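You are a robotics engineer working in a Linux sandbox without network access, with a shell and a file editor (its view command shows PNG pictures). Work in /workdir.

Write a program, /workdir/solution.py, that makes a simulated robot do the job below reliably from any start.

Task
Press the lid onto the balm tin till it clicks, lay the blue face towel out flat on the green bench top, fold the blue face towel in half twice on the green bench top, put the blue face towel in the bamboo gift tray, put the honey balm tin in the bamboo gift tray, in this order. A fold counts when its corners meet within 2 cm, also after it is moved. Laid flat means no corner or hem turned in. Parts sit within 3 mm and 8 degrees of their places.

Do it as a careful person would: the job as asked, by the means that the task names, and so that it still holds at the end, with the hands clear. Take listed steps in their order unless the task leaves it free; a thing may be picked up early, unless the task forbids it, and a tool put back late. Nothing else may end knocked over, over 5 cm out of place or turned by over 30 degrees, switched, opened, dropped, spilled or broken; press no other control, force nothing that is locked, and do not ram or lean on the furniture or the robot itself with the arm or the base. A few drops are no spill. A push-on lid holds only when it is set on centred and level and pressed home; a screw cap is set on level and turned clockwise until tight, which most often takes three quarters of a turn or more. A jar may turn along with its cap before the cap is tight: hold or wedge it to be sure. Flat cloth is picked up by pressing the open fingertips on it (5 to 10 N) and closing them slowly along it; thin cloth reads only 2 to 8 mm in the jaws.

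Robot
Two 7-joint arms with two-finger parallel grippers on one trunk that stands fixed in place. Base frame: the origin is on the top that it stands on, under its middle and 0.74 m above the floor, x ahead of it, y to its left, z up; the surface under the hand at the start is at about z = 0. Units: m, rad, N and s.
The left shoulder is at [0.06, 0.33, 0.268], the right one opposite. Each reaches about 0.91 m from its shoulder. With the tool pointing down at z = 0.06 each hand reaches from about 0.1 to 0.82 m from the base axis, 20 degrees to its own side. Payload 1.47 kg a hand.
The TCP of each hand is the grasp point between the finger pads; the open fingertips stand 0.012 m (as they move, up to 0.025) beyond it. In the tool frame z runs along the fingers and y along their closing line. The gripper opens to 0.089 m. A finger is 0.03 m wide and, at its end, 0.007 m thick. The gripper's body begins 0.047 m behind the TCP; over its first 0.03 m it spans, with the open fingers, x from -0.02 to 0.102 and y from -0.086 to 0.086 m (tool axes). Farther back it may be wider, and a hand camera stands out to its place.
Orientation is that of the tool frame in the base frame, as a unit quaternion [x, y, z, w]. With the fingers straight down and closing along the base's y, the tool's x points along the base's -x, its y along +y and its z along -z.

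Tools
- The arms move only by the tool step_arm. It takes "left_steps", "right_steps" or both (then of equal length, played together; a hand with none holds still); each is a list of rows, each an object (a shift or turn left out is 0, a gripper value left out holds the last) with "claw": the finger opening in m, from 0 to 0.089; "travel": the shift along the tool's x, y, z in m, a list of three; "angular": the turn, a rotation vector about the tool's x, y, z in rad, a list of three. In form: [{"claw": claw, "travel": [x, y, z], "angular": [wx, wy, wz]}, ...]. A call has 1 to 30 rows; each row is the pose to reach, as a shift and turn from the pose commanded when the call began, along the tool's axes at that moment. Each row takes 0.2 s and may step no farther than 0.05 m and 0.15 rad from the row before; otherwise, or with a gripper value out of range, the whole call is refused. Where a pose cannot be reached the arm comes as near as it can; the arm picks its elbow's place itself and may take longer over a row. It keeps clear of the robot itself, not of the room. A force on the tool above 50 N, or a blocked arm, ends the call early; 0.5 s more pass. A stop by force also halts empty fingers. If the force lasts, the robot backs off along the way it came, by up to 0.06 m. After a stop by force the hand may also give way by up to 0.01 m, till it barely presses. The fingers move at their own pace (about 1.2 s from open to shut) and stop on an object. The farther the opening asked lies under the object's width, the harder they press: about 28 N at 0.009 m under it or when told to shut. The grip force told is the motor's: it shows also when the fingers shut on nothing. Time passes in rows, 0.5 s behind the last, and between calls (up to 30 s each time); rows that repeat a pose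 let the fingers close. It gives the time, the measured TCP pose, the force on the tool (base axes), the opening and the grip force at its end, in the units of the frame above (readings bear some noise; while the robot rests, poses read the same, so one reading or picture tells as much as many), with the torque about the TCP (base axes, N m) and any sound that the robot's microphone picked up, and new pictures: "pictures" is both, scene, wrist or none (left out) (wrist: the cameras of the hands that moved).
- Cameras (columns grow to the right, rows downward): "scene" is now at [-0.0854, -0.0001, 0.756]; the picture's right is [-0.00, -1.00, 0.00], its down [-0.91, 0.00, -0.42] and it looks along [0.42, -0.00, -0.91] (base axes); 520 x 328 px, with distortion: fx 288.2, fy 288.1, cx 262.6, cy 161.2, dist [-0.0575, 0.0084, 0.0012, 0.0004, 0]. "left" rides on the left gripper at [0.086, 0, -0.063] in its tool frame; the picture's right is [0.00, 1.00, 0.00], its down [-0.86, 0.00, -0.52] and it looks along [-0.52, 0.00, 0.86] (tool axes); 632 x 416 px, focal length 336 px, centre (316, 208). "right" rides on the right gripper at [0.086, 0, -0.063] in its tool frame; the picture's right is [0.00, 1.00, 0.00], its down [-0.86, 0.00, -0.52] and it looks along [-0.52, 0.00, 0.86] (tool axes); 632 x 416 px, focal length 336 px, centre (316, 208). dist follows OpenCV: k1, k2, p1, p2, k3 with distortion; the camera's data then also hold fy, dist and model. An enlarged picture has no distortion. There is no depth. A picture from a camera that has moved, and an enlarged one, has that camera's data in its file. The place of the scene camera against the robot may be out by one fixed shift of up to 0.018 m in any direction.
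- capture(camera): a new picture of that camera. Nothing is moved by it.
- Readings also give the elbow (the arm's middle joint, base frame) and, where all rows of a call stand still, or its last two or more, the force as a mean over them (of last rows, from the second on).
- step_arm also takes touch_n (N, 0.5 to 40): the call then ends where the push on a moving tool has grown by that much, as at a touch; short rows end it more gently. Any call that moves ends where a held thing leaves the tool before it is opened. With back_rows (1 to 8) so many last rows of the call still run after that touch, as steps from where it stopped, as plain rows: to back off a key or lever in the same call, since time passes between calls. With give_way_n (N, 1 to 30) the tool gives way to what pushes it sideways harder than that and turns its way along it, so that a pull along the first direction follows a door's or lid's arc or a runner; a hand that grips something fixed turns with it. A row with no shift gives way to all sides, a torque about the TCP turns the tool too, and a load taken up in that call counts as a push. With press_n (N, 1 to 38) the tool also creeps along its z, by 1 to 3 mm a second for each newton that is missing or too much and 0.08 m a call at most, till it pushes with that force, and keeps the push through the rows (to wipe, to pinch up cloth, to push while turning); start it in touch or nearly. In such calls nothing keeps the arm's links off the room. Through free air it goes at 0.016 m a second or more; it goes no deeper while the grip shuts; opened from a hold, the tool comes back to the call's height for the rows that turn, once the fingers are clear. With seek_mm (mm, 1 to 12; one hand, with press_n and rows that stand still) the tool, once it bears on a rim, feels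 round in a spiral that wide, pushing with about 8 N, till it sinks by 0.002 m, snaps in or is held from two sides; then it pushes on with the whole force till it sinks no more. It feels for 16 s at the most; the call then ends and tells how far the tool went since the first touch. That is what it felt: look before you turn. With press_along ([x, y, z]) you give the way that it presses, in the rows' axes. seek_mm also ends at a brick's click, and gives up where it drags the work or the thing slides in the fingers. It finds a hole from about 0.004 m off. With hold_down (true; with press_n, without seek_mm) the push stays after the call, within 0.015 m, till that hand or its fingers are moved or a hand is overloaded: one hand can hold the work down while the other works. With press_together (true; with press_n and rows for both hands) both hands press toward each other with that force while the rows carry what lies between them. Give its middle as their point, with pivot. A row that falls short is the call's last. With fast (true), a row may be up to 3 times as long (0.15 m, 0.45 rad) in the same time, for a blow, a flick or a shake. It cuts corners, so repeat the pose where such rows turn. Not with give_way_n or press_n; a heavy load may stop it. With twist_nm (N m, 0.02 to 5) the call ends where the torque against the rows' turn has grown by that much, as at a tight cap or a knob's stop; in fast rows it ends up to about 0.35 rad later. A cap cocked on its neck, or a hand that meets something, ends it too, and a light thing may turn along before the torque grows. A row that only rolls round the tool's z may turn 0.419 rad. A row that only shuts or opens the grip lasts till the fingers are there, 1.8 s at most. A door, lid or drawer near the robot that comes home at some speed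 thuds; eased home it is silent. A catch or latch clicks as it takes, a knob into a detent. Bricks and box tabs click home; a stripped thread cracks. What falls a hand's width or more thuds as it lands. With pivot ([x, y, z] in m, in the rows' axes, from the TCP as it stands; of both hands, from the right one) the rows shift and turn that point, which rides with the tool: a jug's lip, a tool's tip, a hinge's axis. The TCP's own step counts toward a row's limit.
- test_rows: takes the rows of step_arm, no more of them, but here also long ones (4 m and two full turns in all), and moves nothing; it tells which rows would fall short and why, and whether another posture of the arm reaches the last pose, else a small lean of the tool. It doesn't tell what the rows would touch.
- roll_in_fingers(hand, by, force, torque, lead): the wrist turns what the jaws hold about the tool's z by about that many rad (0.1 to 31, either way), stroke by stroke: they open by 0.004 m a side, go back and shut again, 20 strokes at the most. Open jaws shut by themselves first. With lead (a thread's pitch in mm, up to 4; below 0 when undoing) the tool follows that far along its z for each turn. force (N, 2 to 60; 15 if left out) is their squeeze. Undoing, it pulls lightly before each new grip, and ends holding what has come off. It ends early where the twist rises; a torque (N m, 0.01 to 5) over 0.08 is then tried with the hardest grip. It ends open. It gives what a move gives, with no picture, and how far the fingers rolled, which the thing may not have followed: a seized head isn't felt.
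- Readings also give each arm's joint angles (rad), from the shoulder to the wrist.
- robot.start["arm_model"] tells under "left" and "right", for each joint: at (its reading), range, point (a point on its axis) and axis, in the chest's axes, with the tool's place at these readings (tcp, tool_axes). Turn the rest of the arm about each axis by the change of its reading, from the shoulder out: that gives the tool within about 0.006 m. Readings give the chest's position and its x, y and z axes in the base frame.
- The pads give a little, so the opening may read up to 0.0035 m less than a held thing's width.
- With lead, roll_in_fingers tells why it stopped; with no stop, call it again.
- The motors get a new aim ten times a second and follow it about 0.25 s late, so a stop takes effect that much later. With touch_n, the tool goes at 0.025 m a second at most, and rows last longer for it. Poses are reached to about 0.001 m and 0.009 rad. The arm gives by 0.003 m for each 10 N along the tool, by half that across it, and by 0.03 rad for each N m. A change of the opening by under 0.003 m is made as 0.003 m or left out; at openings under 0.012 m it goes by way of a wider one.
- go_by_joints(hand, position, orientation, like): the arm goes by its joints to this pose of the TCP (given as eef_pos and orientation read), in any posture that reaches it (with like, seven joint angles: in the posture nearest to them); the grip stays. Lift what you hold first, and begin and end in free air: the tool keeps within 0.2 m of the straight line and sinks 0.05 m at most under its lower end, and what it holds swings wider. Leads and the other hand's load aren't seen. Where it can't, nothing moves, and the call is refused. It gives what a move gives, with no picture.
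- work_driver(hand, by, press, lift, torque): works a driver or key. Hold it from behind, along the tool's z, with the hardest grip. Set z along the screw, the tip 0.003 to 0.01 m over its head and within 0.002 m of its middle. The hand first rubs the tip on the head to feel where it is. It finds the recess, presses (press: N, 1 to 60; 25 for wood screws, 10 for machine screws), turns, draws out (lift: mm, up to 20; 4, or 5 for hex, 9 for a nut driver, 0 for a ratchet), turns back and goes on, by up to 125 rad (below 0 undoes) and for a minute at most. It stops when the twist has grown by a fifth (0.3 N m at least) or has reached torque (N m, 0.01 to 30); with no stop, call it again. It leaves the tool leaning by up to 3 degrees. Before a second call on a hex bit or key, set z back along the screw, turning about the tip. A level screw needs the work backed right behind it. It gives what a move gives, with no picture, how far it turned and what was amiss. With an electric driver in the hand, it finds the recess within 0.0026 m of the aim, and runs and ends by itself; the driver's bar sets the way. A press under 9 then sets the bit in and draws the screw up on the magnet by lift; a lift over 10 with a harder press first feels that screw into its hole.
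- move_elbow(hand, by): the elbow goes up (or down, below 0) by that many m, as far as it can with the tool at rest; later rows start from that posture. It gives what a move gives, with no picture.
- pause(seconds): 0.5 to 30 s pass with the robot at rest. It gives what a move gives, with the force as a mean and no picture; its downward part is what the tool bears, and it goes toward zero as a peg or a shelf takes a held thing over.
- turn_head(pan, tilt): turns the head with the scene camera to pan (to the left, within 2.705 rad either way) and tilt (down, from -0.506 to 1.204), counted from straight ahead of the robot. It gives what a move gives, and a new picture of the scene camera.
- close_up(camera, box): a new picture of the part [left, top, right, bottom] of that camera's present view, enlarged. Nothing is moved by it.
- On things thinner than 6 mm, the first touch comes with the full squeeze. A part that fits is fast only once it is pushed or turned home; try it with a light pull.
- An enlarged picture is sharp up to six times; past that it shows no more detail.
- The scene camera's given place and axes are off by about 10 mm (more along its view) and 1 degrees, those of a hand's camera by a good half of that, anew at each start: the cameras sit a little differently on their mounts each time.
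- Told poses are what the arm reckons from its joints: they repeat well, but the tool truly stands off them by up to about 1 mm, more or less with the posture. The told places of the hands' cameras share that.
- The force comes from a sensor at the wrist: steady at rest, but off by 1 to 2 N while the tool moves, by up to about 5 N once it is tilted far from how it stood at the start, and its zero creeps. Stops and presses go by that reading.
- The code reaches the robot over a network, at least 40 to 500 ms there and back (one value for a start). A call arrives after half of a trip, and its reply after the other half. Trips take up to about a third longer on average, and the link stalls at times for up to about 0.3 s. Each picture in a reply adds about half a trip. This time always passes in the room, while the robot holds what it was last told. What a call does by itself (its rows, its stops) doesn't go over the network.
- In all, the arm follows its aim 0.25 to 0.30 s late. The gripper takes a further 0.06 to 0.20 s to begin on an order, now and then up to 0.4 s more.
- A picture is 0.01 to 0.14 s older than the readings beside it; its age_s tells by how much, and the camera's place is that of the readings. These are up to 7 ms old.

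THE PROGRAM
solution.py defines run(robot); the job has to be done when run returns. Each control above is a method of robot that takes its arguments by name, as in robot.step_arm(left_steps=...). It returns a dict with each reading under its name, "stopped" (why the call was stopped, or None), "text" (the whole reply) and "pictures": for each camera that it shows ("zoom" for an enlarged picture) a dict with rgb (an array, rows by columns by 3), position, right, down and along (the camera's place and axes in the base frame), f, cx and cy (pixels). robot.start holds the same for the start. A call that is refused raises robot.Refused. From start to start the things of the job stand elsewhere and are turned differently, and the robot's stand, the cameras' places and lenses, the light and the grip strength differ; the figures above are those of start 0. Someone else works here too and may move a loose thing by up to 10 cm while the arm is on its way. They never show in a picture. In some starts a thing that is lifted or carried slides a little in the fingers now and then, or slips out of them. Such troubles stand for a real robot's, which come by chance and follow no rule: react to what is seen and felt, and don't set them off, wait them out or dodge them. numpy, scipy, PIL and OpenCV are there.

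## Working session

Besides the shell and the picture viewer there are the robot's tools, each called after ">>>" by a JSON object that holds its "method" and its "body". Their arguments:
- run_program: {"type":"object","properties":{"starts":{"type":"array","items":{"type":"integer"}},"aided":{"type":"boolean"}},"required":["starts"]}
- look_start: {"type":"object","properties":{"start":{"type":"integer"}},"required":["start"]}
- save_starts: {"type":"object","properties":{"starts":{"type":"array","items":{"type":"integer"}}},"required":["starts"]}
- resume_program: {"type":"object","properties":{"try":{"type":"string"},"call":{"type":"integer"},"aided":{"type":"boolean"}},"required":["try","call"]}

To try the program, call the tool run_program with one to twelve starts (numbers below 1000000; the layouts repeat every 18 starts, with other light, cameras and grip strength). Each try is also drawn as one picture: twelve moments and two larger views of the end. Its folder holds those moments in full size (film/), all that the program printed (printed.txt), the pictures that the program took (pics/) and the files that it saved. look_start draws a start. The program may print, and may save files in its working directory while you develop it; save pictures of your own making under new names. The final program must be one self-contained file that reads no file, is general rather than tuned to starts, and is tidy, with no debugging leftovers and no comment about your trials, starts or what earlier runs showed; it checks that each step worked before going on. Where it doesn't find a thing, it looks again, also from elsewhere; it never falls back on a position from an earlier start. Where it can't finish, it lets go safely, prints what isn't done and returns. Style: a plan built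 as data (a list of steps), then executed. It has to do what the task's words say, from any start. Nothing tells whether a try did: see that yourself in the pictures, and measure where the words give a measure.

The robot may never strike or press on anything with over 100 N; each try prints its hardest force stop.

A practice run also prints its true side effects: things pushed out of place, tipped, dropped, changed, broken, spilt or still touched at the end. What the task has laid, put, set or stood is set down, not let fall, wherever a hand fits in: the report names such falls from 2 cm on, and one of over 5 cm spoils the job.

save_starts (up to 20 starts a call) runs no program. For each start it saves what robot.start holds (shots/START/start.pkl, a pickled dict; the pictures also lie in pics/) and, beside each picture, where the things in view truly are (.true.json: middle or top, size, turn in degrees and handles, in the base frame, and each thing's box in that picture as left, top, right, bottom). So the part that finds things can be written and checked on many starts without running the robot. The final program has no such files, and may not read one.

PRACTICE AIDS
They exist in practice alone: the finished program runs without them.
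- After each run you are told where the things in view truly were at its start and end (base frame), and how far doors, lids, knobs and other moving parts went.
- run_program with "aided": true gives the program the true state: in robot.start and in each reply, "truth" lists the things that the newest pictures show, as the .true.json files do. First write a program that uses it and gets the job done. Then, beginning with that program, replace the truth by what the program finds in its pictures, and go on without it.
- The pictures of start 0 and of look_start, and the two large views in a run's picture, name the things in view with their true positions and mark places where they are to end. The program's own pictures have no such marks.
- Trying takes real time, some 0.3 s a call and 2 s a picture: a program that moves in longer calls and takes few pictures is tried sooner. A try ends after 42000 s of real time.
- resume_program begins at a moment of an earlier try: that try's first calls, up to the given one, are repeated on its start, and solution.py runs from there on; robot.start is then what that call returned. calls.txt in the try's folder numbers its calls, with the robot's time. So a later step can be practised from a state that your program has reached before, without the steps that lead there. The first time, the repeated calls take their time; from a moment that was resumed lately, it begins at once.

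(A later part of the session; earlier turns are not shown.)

View /workdir/v/a.png

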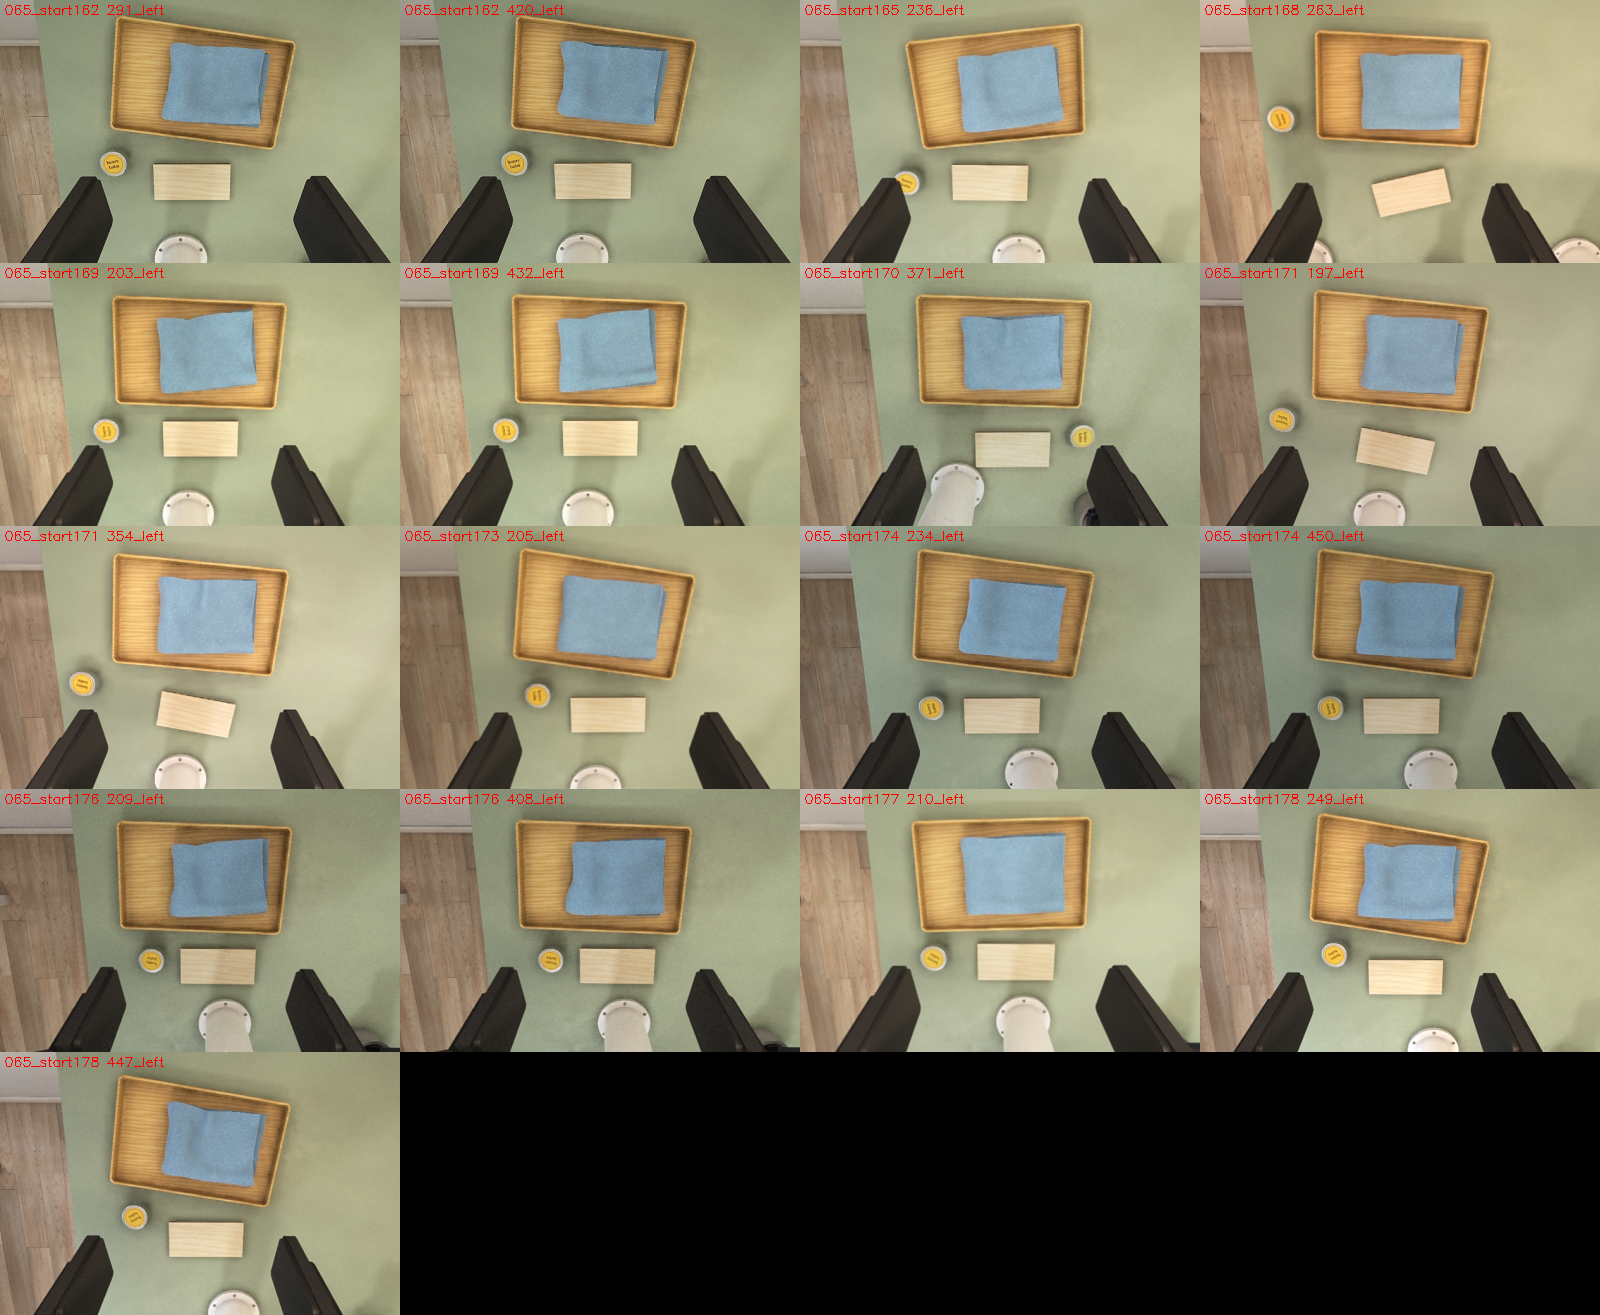

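```bash
cd /workdir && wc -l src/*.py && cat src/f_towel.py
```

```text
  375 src/a_core.py
  196 src/b_sight.py
  103 src/c_cloth.py
  119 src/d_work.py
  241 src/e_tin.py
  382 src/f_towel.py
   66 src/z_plan.py
 1482 total


# ---------------------------------------------------------------- the towel

HOVER = 0.085
INWARD = {"left": -np.pi / 2, "right": np.pi / 2}      # from each hand to the other, while both hold the towel
TRAILING = [(0, 0.49), (0.08, 0.435), (0.25, 0.355), (0.37, 0.245)]                           # to the right and up
LAYING = [(0.03, 1.02), (0.2, 0.9), (0.54, 0.66), (0.85, 0.36), (1.05, 0.12), (1.12, 0.06)]  # ahead and up, in towel widths
STEEPEST = 0.32                                        # lean of a hand that shuts on a pile

# How the towel is pinched at a hem when it lies in so many layers: its sides, the grip's distance from the corner,
# the opening, the lean and the push, and the opening down to which the inner finger keeps its place.
Pile = namedtuple("Pile", "sides inset width lean push swept")
PILES = {1: Pile((TOWEL_WIDTH, TOWEL_LENGTH), 0.02, 0.038, 0.087, 7, None),
         2: Pile((0.146, 0.413), 0.045, 0.046, 0.135, 7, 0.02),
         4: Pile((0.15, 0.209), 0.06, 0.088, 0.13, 10, 0.032)}

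# How it is folded from there: the hands' course (share of the way, height) and their lean at its end, how far the pinch
# drags the towel, and how far short of their goal and aside of it the fingers let go. The outer layer of the second fold
# comes out short by the crease's girth, and the top layer gains when the pile is drawn: `short` and `aside` allow for both.
Fold = namedtuple("Fold", "course roll drag short aside")
FOLDS = {1: Fold([(0.03, 0.04), (0.2, 0.08), (0.45, 0.09), (0.7, 0.06), (0.86, 0.04), (1, 0.024)],
                 0.15, 0.015, 0.031, {"left": 0.006, "right": -0.006}),
         2: Fold([(0.03, 0.04), (0.2, 0.10), (0.45, 0.13), (0.7, 0.09), (0.86, 0.055), (0.95, 0.045), (1, 0.032)],
                 0.45, 0.0, 0.033, {"right": 0.002})}

Grip = namedtuple("Grip", "pose width push")


def sweep(start, width, last):
    """The poses and openings of a leaning hand that shuts or opens at the end of a pile. The finger on the pile stays
    where it is, so that the layers don't slide on each other; the other one sweeps along the bench."""
    line = across(way(start[3]))
    onto, lean = line * np.sign(line @ start[4:]), abs(line @ start[4:])

    def inner_tip(p, opening):
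        return backed(p, shortening(opening))[:3] + opening / 2 * axes(p)[:, 1] * np.sign(axes(p)[:2, 1] @ onto)

    openings = np.linspace(width, last, round(abs(width - last) / 0.005) + 1)
    poses = [start + np.r_[0, 0, 0, 0, (min(STEEPEST, lean * (width + 0.007) / (opening + 0.007)) - lean) * onto] for opening in openings]
    return [p + np.r_[inner_tip(start, width) - inner_tip(p, opening), 0, 0, 0] for p, opening in zip(poses, openings)], list(openings)


class Towel:
    """Both hands' work on the towel."""

    def __init__(self, rig, bench):
        self.rig, self.bench = rig, bench
        self.place, self.cloth, self.corners = None, None, None
        self.twist = {}             # of each holding hand's heading against the way to the other grip
        self.hung_by = None         # where the point lies that the towel last hung by: the tip farthest from it is a true corner
        self.missed = []            # where grips led to nothing
        self.tip_rounds, self.hem_rounds = 0, 0     # in a row

    def look(self, z):
        """Looks down on the whole towel."""
        self.bench.park("left")
        middle = self.bench.zone() - [TOWEL_WIDTH / 2, TOWEL_LENGTH / 2]
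        places = [middle - [0.04, 0.08] if self.place is None else self.place, middle, middle + [0, 0.25], middle - [0.12, 0]]
        for height in (0.48, 0.5, 0.56, 0.6, 0.6, 0.6, 0.6):
            xy = np.clip((places.pop(0) if places else middle) + [0.02, 0], [0.3, self.rig.walls[1] + 0.22], [self.rig.walls[0] - 0.15, 0.2])
            cloth = find_cloth(self.bench.look_from("right", looking_down("right", xy, height)), z)
            if cloth and cloth.whole:
                self.cloth, self.place = cloth, cloth.middle
                return cloth
            if cloth:
                places.insert(0, (cloth.points.min(0) + cloth.points.max(0)) / 2)
        raise Trouble("the towel is not in sight as a whole")

    def lies_in(self, layers, stray=0.012, margins=(0.016, 0.016)):
        """Looks whether the towel lies in its zone as a rectangle of so many layers, with its length across the bench."""
        self.cloth = None
        quad, misfit = self.look(0.002 + 0.003 * layers).quad()
        self.corners = [Corner(quad[i], [unit(quad[j % 4] - quad[i]) for j in (i - 1, i + 1)]) for i in range(4)]
        sides, inside = np.linalg.norm(np.roll(quad, -1, 0) - quad, axis=1).reshape(2, 2), self.bench.zone() - quad
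        return (misfit < stray and (np.abs(sides - PILES[layers].sides) < margins).all() and self.cloth.smooth() and abs(self.leftward()[0]) < 0.17
                and (inside > (-0.04, -0.06)).all() and (inside < (TOWEL_WIDTH + 0.06, TOWEL_LENGTH + 0.06)).all())

    def leftward(self):
        near_left, far_left, far_right, near_right = self.corners
        return unit(near_left.place + far_left.place - near_right.place - far_right.place)

    def hindrance(self, hand, p, width=0.02):
        """How far a pose is out of the arm's reach, or too near to a wall for the hand to come and go."""
        return overreach(hand, p) + 2 * max(self.rig.crowding(there, width) for there in (p, backed(p, HOVER)))

    def grip(self, hand, xy, along, later, width, push, lean=(0.0, 0.0)):
        """A pinch that closes across `along`, such that the wrist can turn that to a later pose's heading."""
        options = []
        for twist in np.pi * np.arange(-2, 3):
            heading = later[3] + wrap(angle(along) - later[3]) + twist
            winding = max(abs(heading - azimuth(hand, xy)), abs(later[3] + twist - azimuth(hand, later)))
            for tilt in np.arange(-0.6, 0.61, 0.025) if winding < 3 else []:
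                grip = Grip(pose(xy, 0, heading, lean + tilt * way(heading)), width, push)
                options.append((5 * beyond(winding, 2.3) + 0.5 * (twist != 0) + 50 * self.hindrance(hand, *grip[:2]) + abs(tilt), twist, grip))
        _, self.twist[hand], grip = min(options, key=lambda option: option[0])
        return grip

    def tip_grip(self, hand, corner, along, later):
        """The pinch that scoops up a whole tip, with both fingers on the bench."""
        return self.grip(hand, corner.place + 0.035 * corner.inward, along, later, 0.08 if corner.opening > 1.15 else 0.065, 7)

    def top_grip(self, hand, corner, along, later):
        """The pinch for a pleat of the top layer alone, with both fingers on the cloth."""
        return self.grip(hand, corner.place + 0.065 * corner.inward, along, later, 0.04, 7)

    def hem_grip(self, hand, corner, along, later, layers=1):
        """The pinch for a hem, with one finger beside it on the bench and one on the cloth."""
        hem = max(corner.edges, key=lambda edge: edge @ along)
        onto = across(hem) * np.sign(across(hem) @ corner.inward)
        pile = PILES[layers]
        xy = corner.place + pile.inset * hem + (pile.width / 2 - (0.007 if layers == 1 else 0.008)) * onto
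        return self.grip(hand, xy, along, later, pile.width, pile.push, pile.lean * onto)

    def sight(self, hand, corner, layers=1):
        """The corner as the hand over it sees it."""
        near = [c for patch in cloth_patches(self.bench.look(hand), 0.002 + 0.003 * layers) for c in patch.corners(15 if layers == 1 else 24)
                if gap(c.place, corner.place) < 0.03 and c.inward @ corner.inward > 0.7]
        if not near:
            raise Trouble("the towel's corner is not where it showed")
        return min(near, key=lambda c: gap(c.place, corner.place))

    def take(self, corners, plan, later, layers=1):
        """Looks at the corners from close by and pinches them; `plan` gives the hands' grips for them."""
        grips = plan(corners)
        self.rig.travel({hand: backed(grip.pose, HOVER) for hand, grip in grips.items()}, rest=1,
                        claw={hand: grip.width for hand, grip in grips.items()}, ahead=self.outlook(grips, later))
        self.pinch(plan({hand: self.sight(hand, corner, layers) for hand, corner in corners.items()}), later, layers)

    def outlook(self, grips, later):
        return {hand: [backed(p, -0.015), in_reach(hand, raised(p, 0.1)), later[hand] + [0, 0, 0, self.twist[hand], 0, 0]]
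                for hand, (p, _, _) in grips.items()}

    def pinch(self, grips, later, layers=1):
        """Sets the open fingertips down and closes them slowly while they press."""
        widths = {hand: grip.width for hand, grip in grips.items()}

        def down_to(*heights):
            return {hand: [backed(p, z - shortening(width)) for z in heights] for hand, (p, width, _) in grips.items()}

        self.rig.move(down_to(0.06, 0.03), step=0.02, claw=widths, rest=1, ahead=self.outlook(grips, later))
        self.rig.move(down_to(-0.006), step=0.005, touch_n=2.5)
        push = max(grip.push for grip in grips.values())
        if layers == 1:
            self.rig.call("step_arm", press_n=push,
                          **{hand + "_steps": [{"claw": width}] * 3 + [{"claw": width / 2}] for hand, width in widths.items()})
        else:
            (hand, width), = widths.items()
            poses, openings = sweep(self.rig.pose(hand), width, PILES[layers].swept)
            self.rig.step({hand: poses[:1] * 3 + poses}, {hand: [width] * 3 + openings}, press_n=push)
        self.rig.set_claw(grips, 0, press_n=push)
        self.check_hold(*grips)

    def check_hold(self, *hands):
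        for hand in hands:
            if not self.rig.holds(hand):
                raise Trouble(f"the {hand} hand doesn't hold the towel")

    def release(self, *hands, width=0.02):
        self.rig.set_claw(hands, max(width, *(self.rig.width(hand) + 0.012 for hand in hands)))
        self.rig.move({hand: in_reach(hand, backed(self.rig.pose(hand), 0.07)) for hand in hands}, step=0.025)

    def ease_off(self, hand):
        """Pins the held pile down with the inner finger and swings the other one away, so that the layers unbend in place."""
        self.rig.move({hand: raised(self.rig.pose(hand), 0.0)}, step=0.004, touch_n=3)
        self.rig.call("step_arm", press_n=8, **{hand + "_steps": [{}] * 3})
        poses, openings = sweep(self.rig.pose(hand), self.rig.width(hand), 0.085)
        self.rig.step({hand: poses[1:]}, {hand: openings[1:]}, press_n=8)
        self.rig.move({hand: raised(self.rig.pose(hand), 0.08)}, step=0.02)

    def let_go(self):
        """Lays the towel down on the bench, drawn out away from the robot, if it is in the air."""
        held = {hand: self.rig.pose(hand) for hand in SIDE if self.rig.holds(hand) and self.rig.pose(hand)[2] > 0.06}
        if not held:
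            return
        if len(held) == 1:
            self.bench.park(*SIDE.keys() - held)
        (x, y), middle = self.bench.zone(), np.mean(list(held.values()), axis=0)
        y, z = (min(y - 0.1, -0.12), 0.4) if len(held) == 1 else (y - TOWEL_LENGTH / 2, max(middle[2], 0.1))
        self.rig.move({hand: [in_reach(hand, raised(p, max(p[2], 0.75 * z)))]
                       + [in_reach(hand, pose((ahead, y + p[1] - middle[1]), up, p[3])) for ahead, up in ((max(0.2, x - 0.36), z), (x - 0.06, 0.05))]
                       for hand, p in held.items()}, step=0.03)
        self.release(*held, width=0.05)
        self.place, self.hung_by, self.missed = np.array([x - 0.2, y]), np.array([x - 0.06, y]), []

    def take_tip(self, hand, corner, later, grip):
        self.take({hand: corner}, lambda seen: {hand: grip(hand, seen[hand], seen[hand].inward, later[hand])}, later)

    def hem_grips(self, corners, later):
        along = unit(corners["left"].place - corners["right"].place)
        return {hand: (self.tip_grip if corner.opening < 1.15 else self.hem_grip)(hand, corner, -SIDE[hand] * along, later[hand])
                for hand, corner in corners.items()}

    def take_hem(self, corners, later):
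        """Pinches a hem near both its ends."""
        self.take(corners, lambda seen: self.hem_grips(seen, later), later)

    def held_at(self, x, z, span, twist):
        """The poses of both hands that hold a stretch of the towel across the middle of its zone."""
        middle = self.bench.zone()[1] - TOWEL_LENGTH / 2
        return {hand: in_reach(hand, pose((x, middle + SIDE[hand] * span / 2), z, INWARD[hand] + twist.get(hand, 0)), way(0))
                for hand in SIDE}

    def lay(self, longest, depth, last):
        """Hangs the towel up between the hands, draws it taut and lays it down away from the robot."""
        first = max(0.19, last - 1.12 * depth)
        here = {hand: self.rig.pose(hand) for hand in SIDE}
        hung = self.held_at(first, 1.1 * depth, min(np.linalg.norm((here["left"] - here["right"])[:3]), longest - 0.01) - 0.01, self.twist)
        self.rig.move({hand: [in_reach(hand, raised(here[hand], max(0.1, here[hand][2]))),
                              in_reach(hand, hung[hand] + (here[hand] - hung[hand]) * [0.5, 0.15, 0, 0.5, 0.5, 0.5]), hung[hand]]
                       for hand in SIDE}, step=0.035, rest=2)
        self.rig.move(self.held_at(first, 1.1 * depth, longest, self.twist), step=0.004, touch_n=2)
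        self.check_hold(*SIDE)
        span = gap(self.rig.pose("left"), self.rig.pose("right")) - 0.004
        path = [self.held_at(first + (last - first) * ahead / 1.12, up * depth, span, self.twist) for ahead, up in LAYING]
        self.rig.move({hand: [poses[hand] for poses in path] for hand in SIDE}, step=0.03)
        self.release(*SIDE)
        self.place, self.hung_by, self.missed = self.bench.zone() - [depth / 2, TOWEL_LENGTH / 2], path[-1]["right"][:2], []

    def misses(self, corner):
        return sum(gap(corner.place, place) < 0.03 for place in self.missed)

    def lay_by_tips(self, cloth, layered):
        """Lifts the towel by a tip, trails it over the bench and lays it out by that tip and the trailing one."""
        later, origin = self.held_at(0.2, 0.3, 0.45, {}), cloth.middle if self.hung_by is None else self.hung_by

        def merit(tip):
            return ((tip.place @ (1, 0.2 * (cloth.spread < 0.35)) if layered else gap(tip.place, origin)) - 0.02 * tip.opening - 0.15 * self.misses(tip)
                    - 10 * self.hindrance("right", *self.tip_grip("right", tip, tip.inward, later["right"])[:2]))

        tip = max(cloth.corners(), key=merit, default=None)
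        if tip is None:
            raise Trouble("the towel shows no corner")
        self.tip_rounds, self.hem_rounds = self.tip_rounds + 1, 0
        self.missed.append(tip.place)
        start = self.bench.zone() - [0.2, 0.02]
        self.take_tip("right", tip, {"right": pose(start, 0.49, INWARD["right"])}, self.top_grip if layered or self.tip_rounds % 3 == 0 else self.tip_grip)
        for lower, least in ((0, 0.22), (0.14, 0.28)):
            tip = self.trail([pose(start - [0, by], z - lower, INWARD["right"] + self.twist["right"]) for by, z in TRAILING])
            if tip and tip.place[1] - self.rig.pose("right")[1] > least:
                self.take_tip("left", tip, later, self.tip_grip)
                return self.lay(0.47, 0.24, self.bench.zone()[0] - 0.045)
        self.let_go()

    def trail(self, poses):
        """Hangs the towel from the right hand and draws it along the bench; gives the tip that trails."""
        self.bench.park("left")
        here, poses = self.rig.pose("right"), [in_reach("right", p) for p in poses]
        rising = [raised(here, max(here[2], 0.12)), raised((here + poses[0]) / 2, poses[0][2] - 0.09)]
        self.rig.move({"right": [in_reach("right", p) for p in rising] + poses[:1]}, rest=3, ahead={"right": poses})
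        self.rig.move({"right": poses}, step=0.035)
        self.check_hold("right")
        cloth = find_cloth(self.bench.look_from("left", looking_down("left", poses[0][:2] - [0, 0.02], 0.33)))
        return max(cloth.corners() if cloth else [], key=lambda c: c.place[1], default=None)

    def long_hem(self, cloth):
        """The corners at the ends of a long hem that lies open on top and within reach, if there is one."""
        later, options = self.held_at(0.2, 0.3, 0.37, {}), []
        for pair in combinations(cloth.corners(), 2):
            left, right = sorted(pair, key=lambda c: -c.place[1])
            misfit = abs(gap(left.place, right.place) - TOWEL_LENGTH)
            if misfit > 0.06 or max(left.opening, right.opening) > 2.0 or left.place[1] - right.place[1] < 0.2:
                continue
            corners, edge = {"left": left, "right": right}, cloth.edge_along(left.place, right.place)
            grips = self.hem_grips(corners, later)
            hindrance = max(self.hindrance(hand, *grip[:2]) for hand, grip in grips.items())
            if edge > 0.015 and hindrance < 0.012 and self.misses(left) + self.misses(right) < 4:
                lean = max(np.linalg.norm(grip.pose[4:]) for grip in grips.values())
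                options.append((misfit + hindrance + 0.02 * lean - min(edge, 0.04), corners))
        return min(options, key=lambda option: option[0])[1] if options else None

    def fetch(self, cloth):
        """Lifts the towel off the tray by a pleat and lays it on the bench."""
        tray = self.bench.tray
        inside = [tray.at(ahead, left) for ahead in (-0.04, 0, 0.04) for left in np.arange(-0.24, 0.12, 0.02) if abs(left + 0.165) > 0.04]
        xy = max(inside, key=lambda p: cloth.depth(p) - 0.03 * sum(gap(p, place) < 0.02 for place in self.missed))
        self.missed.append(xy)
        later = {"left": pose(xy, 0.3, -0.6)}
        grips = {"left": self.grip("left", xy, tray.axes[0], later["left"], 0.04, 6)}
        self.bench.park("right")
        self.rig.travel({"left": backed(grips["left"].pose, HOVER)}, claw=0.04)
        self.pinch(grips, later)
        self.rig.move({"left": raised(self.rig.pose("left"), 0.1)})
        self.let_go()

    def spread(self):
        """One round towards a flat towel: by a long hem if one shows and hems have been of use so far, else by two tips."""
        cloth = self.cloth or self.look(0.005)
        if sum(self.bench.tray.holds(point, 0) for point in cloth.points) > 60:
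            return self.fetch(cloth)
        quad, stray = cloth.quad()
        layered = stray < 0.025 and cloth.spread < 0.75 and all(abs(unit(quad[i] - quad[i - 1]) @ unit(quad[i - 1] - quad[i - 2])) < 0.3 for i in range(4))
        corners = None if layered or cloth.spread < 0.3 + 0.2 * self.hem_rounds else self.long_hem(cloth)
        if corners is None:
            return self.lay_by_tips(cloth, layered)
        self.missed += [corner.place for corner in corners.values()]
        self.take_hem(corners, self.held_at(0.2, 0.3, 0.37, {}))
        self.lay(TOWEL_LENGTH - 0.02, TOWEL_WIDTH, self.bench.zone()[0] - 0.02)
        self.tip_rounds, self.hem_rounds = 0, self.hem_rounds + 1

    def flat(self):
        return self.lies_in(1)

    def fold(self, goals, ahead, layers):
        """Carries the held corners over to the goal corners, lets them down there and lets go."""
        starts, fold = {hand: self.rig.pose(hand) for hand in goals}, FOLDS[layers]

        def course(corners):
            ways = {}
            for hand, corner in corners.items():
                start, hem = starts[hand], min(corner.edges, key=lambda edge: abs(edge @ ahead))
                end = corner.place + (PILES[layers].inset + fold.aside[hand]) * hem - fold.short * ahead
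                roll = -(fold.roll + start[4:] @ ahead) * ahead
                ways[hand] = [in_reach(hand, pose(start[:2] + share * (end - start[:2]), z, start[3], start[4:] + min(1, share / 0.7) * roll),
                                       across(ahead), self.hindrance) for share, z in fold.course]
            return ways

        dragged = {hand: Corner(corner.place - fold.drag * ahead, corner.edges) for hand, corner in goals.items()}
        self.rig.move({hand: poses[:-1] for hand, poses in course(dragged).items()}, step=0.025, rest=2)
        seen = {hand: self.sight(hand, corner, layers) for hand, corner in dragged.items()}
        self.rig.move({hand: poses[-1] for hand, poses in course(seen).items()}, step=0.01)
        self.check_hold(*goals)
        self.release(*goals, width=0.015 + 0.005 * layers)
        self.place = np.mean([corner.place for corner in goals.values()], axis=0) - 0.08 * ahead

    def fold_once(self):
        """Folds the near hem onto the far one."""
        near_left, far_left, far_right, near_right = self.corners
        goals = {"left": far_left, "right": far_right}
        self.take_hem({"left": near_left, "right": near_right}, {hand: pose(goal.place, 0, INWARD[hand]) for hand, goal in goals.items()})
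        self.fold(goals, unit(far_left.place + far_right.place - near_left.place - near_right.place), 1)

    def folded_once(self):
        return self.lies_in(2, 0.012, (0.009, 0.016))

    def take_end(self, hand, corner, towards, layers, later):
        """Pinches all layers of a short side."""
        along = unit(towards.place - corner.place)
        self.take({hand: corner}, lambda seen: {hand: self.hem_grip(hand, seen[hand], along, pose(later, 0, angle(along)), layers)},
                  {hand: in_reach(hand, pose(later, 0.06, angle(along)))}, layers)

    def fold_twice(self):
        """Folds the left end onto the right one, so that the crease faces the tray."""
        near_left, far_left, far_right, _ = self.corners
        self.take_end("right", far_left, near_left, 2, far_right.place)
        self.fold({"right": far_right}, -self.leftward(), 2)

    def folded_twice(self):
        return self.lies_in(4, 0.014, (0.014, 0.016))

    def pack(self):
        """Draws the folded towel over the tray's rim and lets it down inside. It is held by its crease,
        so that all layers trail straight behind the hand, which stays low."""
        near_left, far_left, far_right, _ = self.corners
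        self.bench.find_tray()
        tray, ahead = self.bench.tray, self.leftward()
        hand = "left" if overreach("left", pose((near_left.place + far_left.place) / 2, 0, 0)) < 0.015 else "right"
        self.bench.park(*SIDE.keys() - {hand})
        self.take_end(hand, far_left, near_left, 4, tray.middle)
        if self.rig.width(hand) < 0.012:
            raise Trouble(f"the {hand} hand doesn't hold all four layers")
        held = self.rig.pose(hand)
        turn = wrap(angle(tray.length) - angle(ahead))
        aside = gap(near_left.place, far_left.place) / 2 - PILES[4].inset
        end = gap(far_left.place, far_right.place) - TRAY_INSIDE[1] / 2 - 0.03
        lean = Rotation.from_rotvec([0, 0, turn]).apply(np.r_[held[4:], 0])[:2]
        path = [in_reach(hand, pose(tray.at(aside, left), z, held[3] + turn, lean))
                for left, z in ((-0.32, 0.04), (-0.19, 0.06), (end - 0.09, 0.06), (end - 0.04, 0.04), (end, 0.025))
                if left > tray.local(held)[1] + 0.04]
        self.rig.move({hand: [raised(held, 0.03) + np.r_[0.015 * ahead, 0, 0, 0, 0]] + path}, step=0.022)
        self.check_hold(hand)
        self.ease_off(hand)
        self.place = tray.middle

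    def packed(self):
        """Looks whether the towel lies inside the tray, still folded."""
        cloth = find_cloth(self.bench.find_tray(), 0.018)
        if cloth is None or not cloth.whole:
            return False
        quad, misfit = cloth.quad()
        sides = np.linalg.norm(np.roll(quad, -1, 0) - quad, axis=1).reshape(2, 2)
        return self.bench.tray.holds(cloth.points, -0.006) and misfit < 0.016 and (np.abs(sides - PILES[4].sides) < 0.02).all() and cloth.smooth()
```

```bash
cd /workdir && cat src/c_cloth.py
```

```text
# ---------------------------------------------------------------- the towel's shape

TOWEL_LENGTH, TOWEL_WIDTH = 0.41, 0.295


def blue_mask(view):
    return opened((view.blue - view.red > 0.24) & (view.red < -0.04) & view.known, 3)


def fit_line(points):
    """A point and the direction of the line that most of the points keep to."""
    line = cv2.fitLine(np.asarray(points, np.float32), cv2.DIST_HUBER, 0.001, 1e-5, 1e-3).ravel().astype(float)
    return line[2:], line[:2]


def crossing(first, second):
    (a, u), (b, v) = first, second
    return a + u * ((b - a) @ across(v)) / (u @ across(v))


def distances(points, a, b):
    """From each point to the stretch between a and b."""
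    share = np.clip((points - a) @ (b - a) / gap(a, b) ** 2, 0, 1)
    return np.linalg.norm(points - a - share[:, None] * (b - a), axis=1)


class Corner:
    """A point of the towel's outline, with the directions of the two edges that leave it."""

    def __init__(self, place, edges):
        self.place, self.edges = place, edges
        self.inward = unit(edges[0] + edges[1])
        self.opening = float(np.arccos(edges[0] @ edges[1]))


class Cloth:
    """The towel's outline on the bench as one view shows it, in points 2 mm apart."""

    def __init__(self, view, outline, z):
        self.view, self.z = view, z
        rough = gaussian_filter1d(view.ground(outline, z), 1.0, axis=0, mode="wrap")
        run = np.r_[0, np.cumsum(np.linalg.norm(np.diff(rough, axis=0), axis=1))]
        marks = np.arange(0, run[-1], 0.002)
        self.points = np.stack([np.interp(marks, run, column) for column in rough.T], 1)
        self.seen = np.interp(marks, run, view.cut_off(outline)) == 0
        self.whole = bool(self.seen.all())
        moments = cv2.moments(self.points.astype(np.float32) * 1000)
        self.middle = np.array([moments["m10"], moments["m01"]]) / moments["m00"] / 1000
        self.spread = moments["m00"] / 1e6 / (TOWEL_LENGTH * TOWEL_WIDTH)

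    def depth(self, xy):
        """How far a point lies inside the outline."""
        return cv2.pointPolygonTest(self.points.astype(np.float32) * 1000, tuple(1000.0 * xy), True) / 1000

    def corners(self, span=15):
        ahead, behind = (np.roll(self.points, shift, 0) - self.points for shift in (-span, span))
        openings = np.abs(wrap(np.arctan2(*ahead.T) - np.arctan2(*behind.T)))
        found = []
        for i in np.nonzero((openings == minimum_filter1d(openings, 2 * span + 1, mode="wrap")) & (openings < 2.3))[0]:
            sides = [(i + sign * np.arange(3, span + 8)) % len(self.points) for sign in (1, -1)]
            sides = [side[self.seen[side]] for side in sides]
            if not self.seen[i] or min(map(len, sides)) < 8 or self.depth(self.points[i] + (ahead[i] + behind[i]) / 3) < 0:
                continue
            lines = [fit_line(self.points[side]) for side in sides]
            edges = [u * np.sign(u @ (a - self.points[i])) for a, u in lines]
            sharp = crossing(*lines) if abs(edges[0] @ edges[1]) < 0.9 else self.points[i]
            found.append(Corner(sharp if gap(sharp, self.points[i]) < 0.008 else self.points[i], edges))
        return found

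    def quad(self):
        """The corners of the four-sided figure that fits best (near left, far left, far right, near right),
        and how far figure and outline stray from each other."""
        box = cv2.boxPoints(cv2.minAreaRect(self.points.astype(np.float32) * 1000)).astype(float) / 1000
        box = np.array(sorted(box, key=lambda p: -angle(p - box.mean(0))))
        owner = np.argmin([distances(self.points, a, b) for a, b in zip(box, np.roll(box, -1, 0))], axis=0)
        if np.bincount(owner, minlength=4).min() < 10:
            return box, np.inf
        lines = [fit_line(self.points[owner == side]) for side in range(4)]
        quad = np.array([crossing(lines[side - 1], lines[side]) for side in range(4)])
        stray = np.min([distances(self.points, a, b) for a, b in zip(quad, np.roll(quad, -1, 0))], axis=0).max()
        return quad, max(stray, *(-self.depth(corner) for corner in quad))

    def smooth(self):
        """Whether no edge shows well inside the outline, as that of a turned corner would."""
        inside = cv2.fillPoly(np.zeros(GRID.shape[:2], np.uint8), [np.stack(cell(self.points)[::-1], 1).astype(np.int32)], 1)
        inner = CELL * cv2.distanceTransform(inside, cv2.DIST_L2, 5) > 0.024
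        return (self.view.from_above(self.view.edges, self.z)[inner] > 0.05).sum() < 16

    def edge_along(self, a, b):
        """How plainly an edge shows along the middle of the stretch from a to b."""
        band = np.linspace(a, b, 41)[12:29, None] + np.linspace(-0.03, 0.03, 61)[:, None] * across(unit(b - a))
        return float(np.percentile(self.view.from_above(self.view.edges, 0.01, band).max(1), 25))


def cloth_patches(view, z):
    """What shows of the towel, the largest patch first."""
    return [Cloth(view, outline, z) for outline in outlines(blue_mask(view)) if cv2.contourArea(outline) > 1500]


def find_cloth(view, z=0.005):
    return next(iter(cloth_patches(view, z)), None)
```

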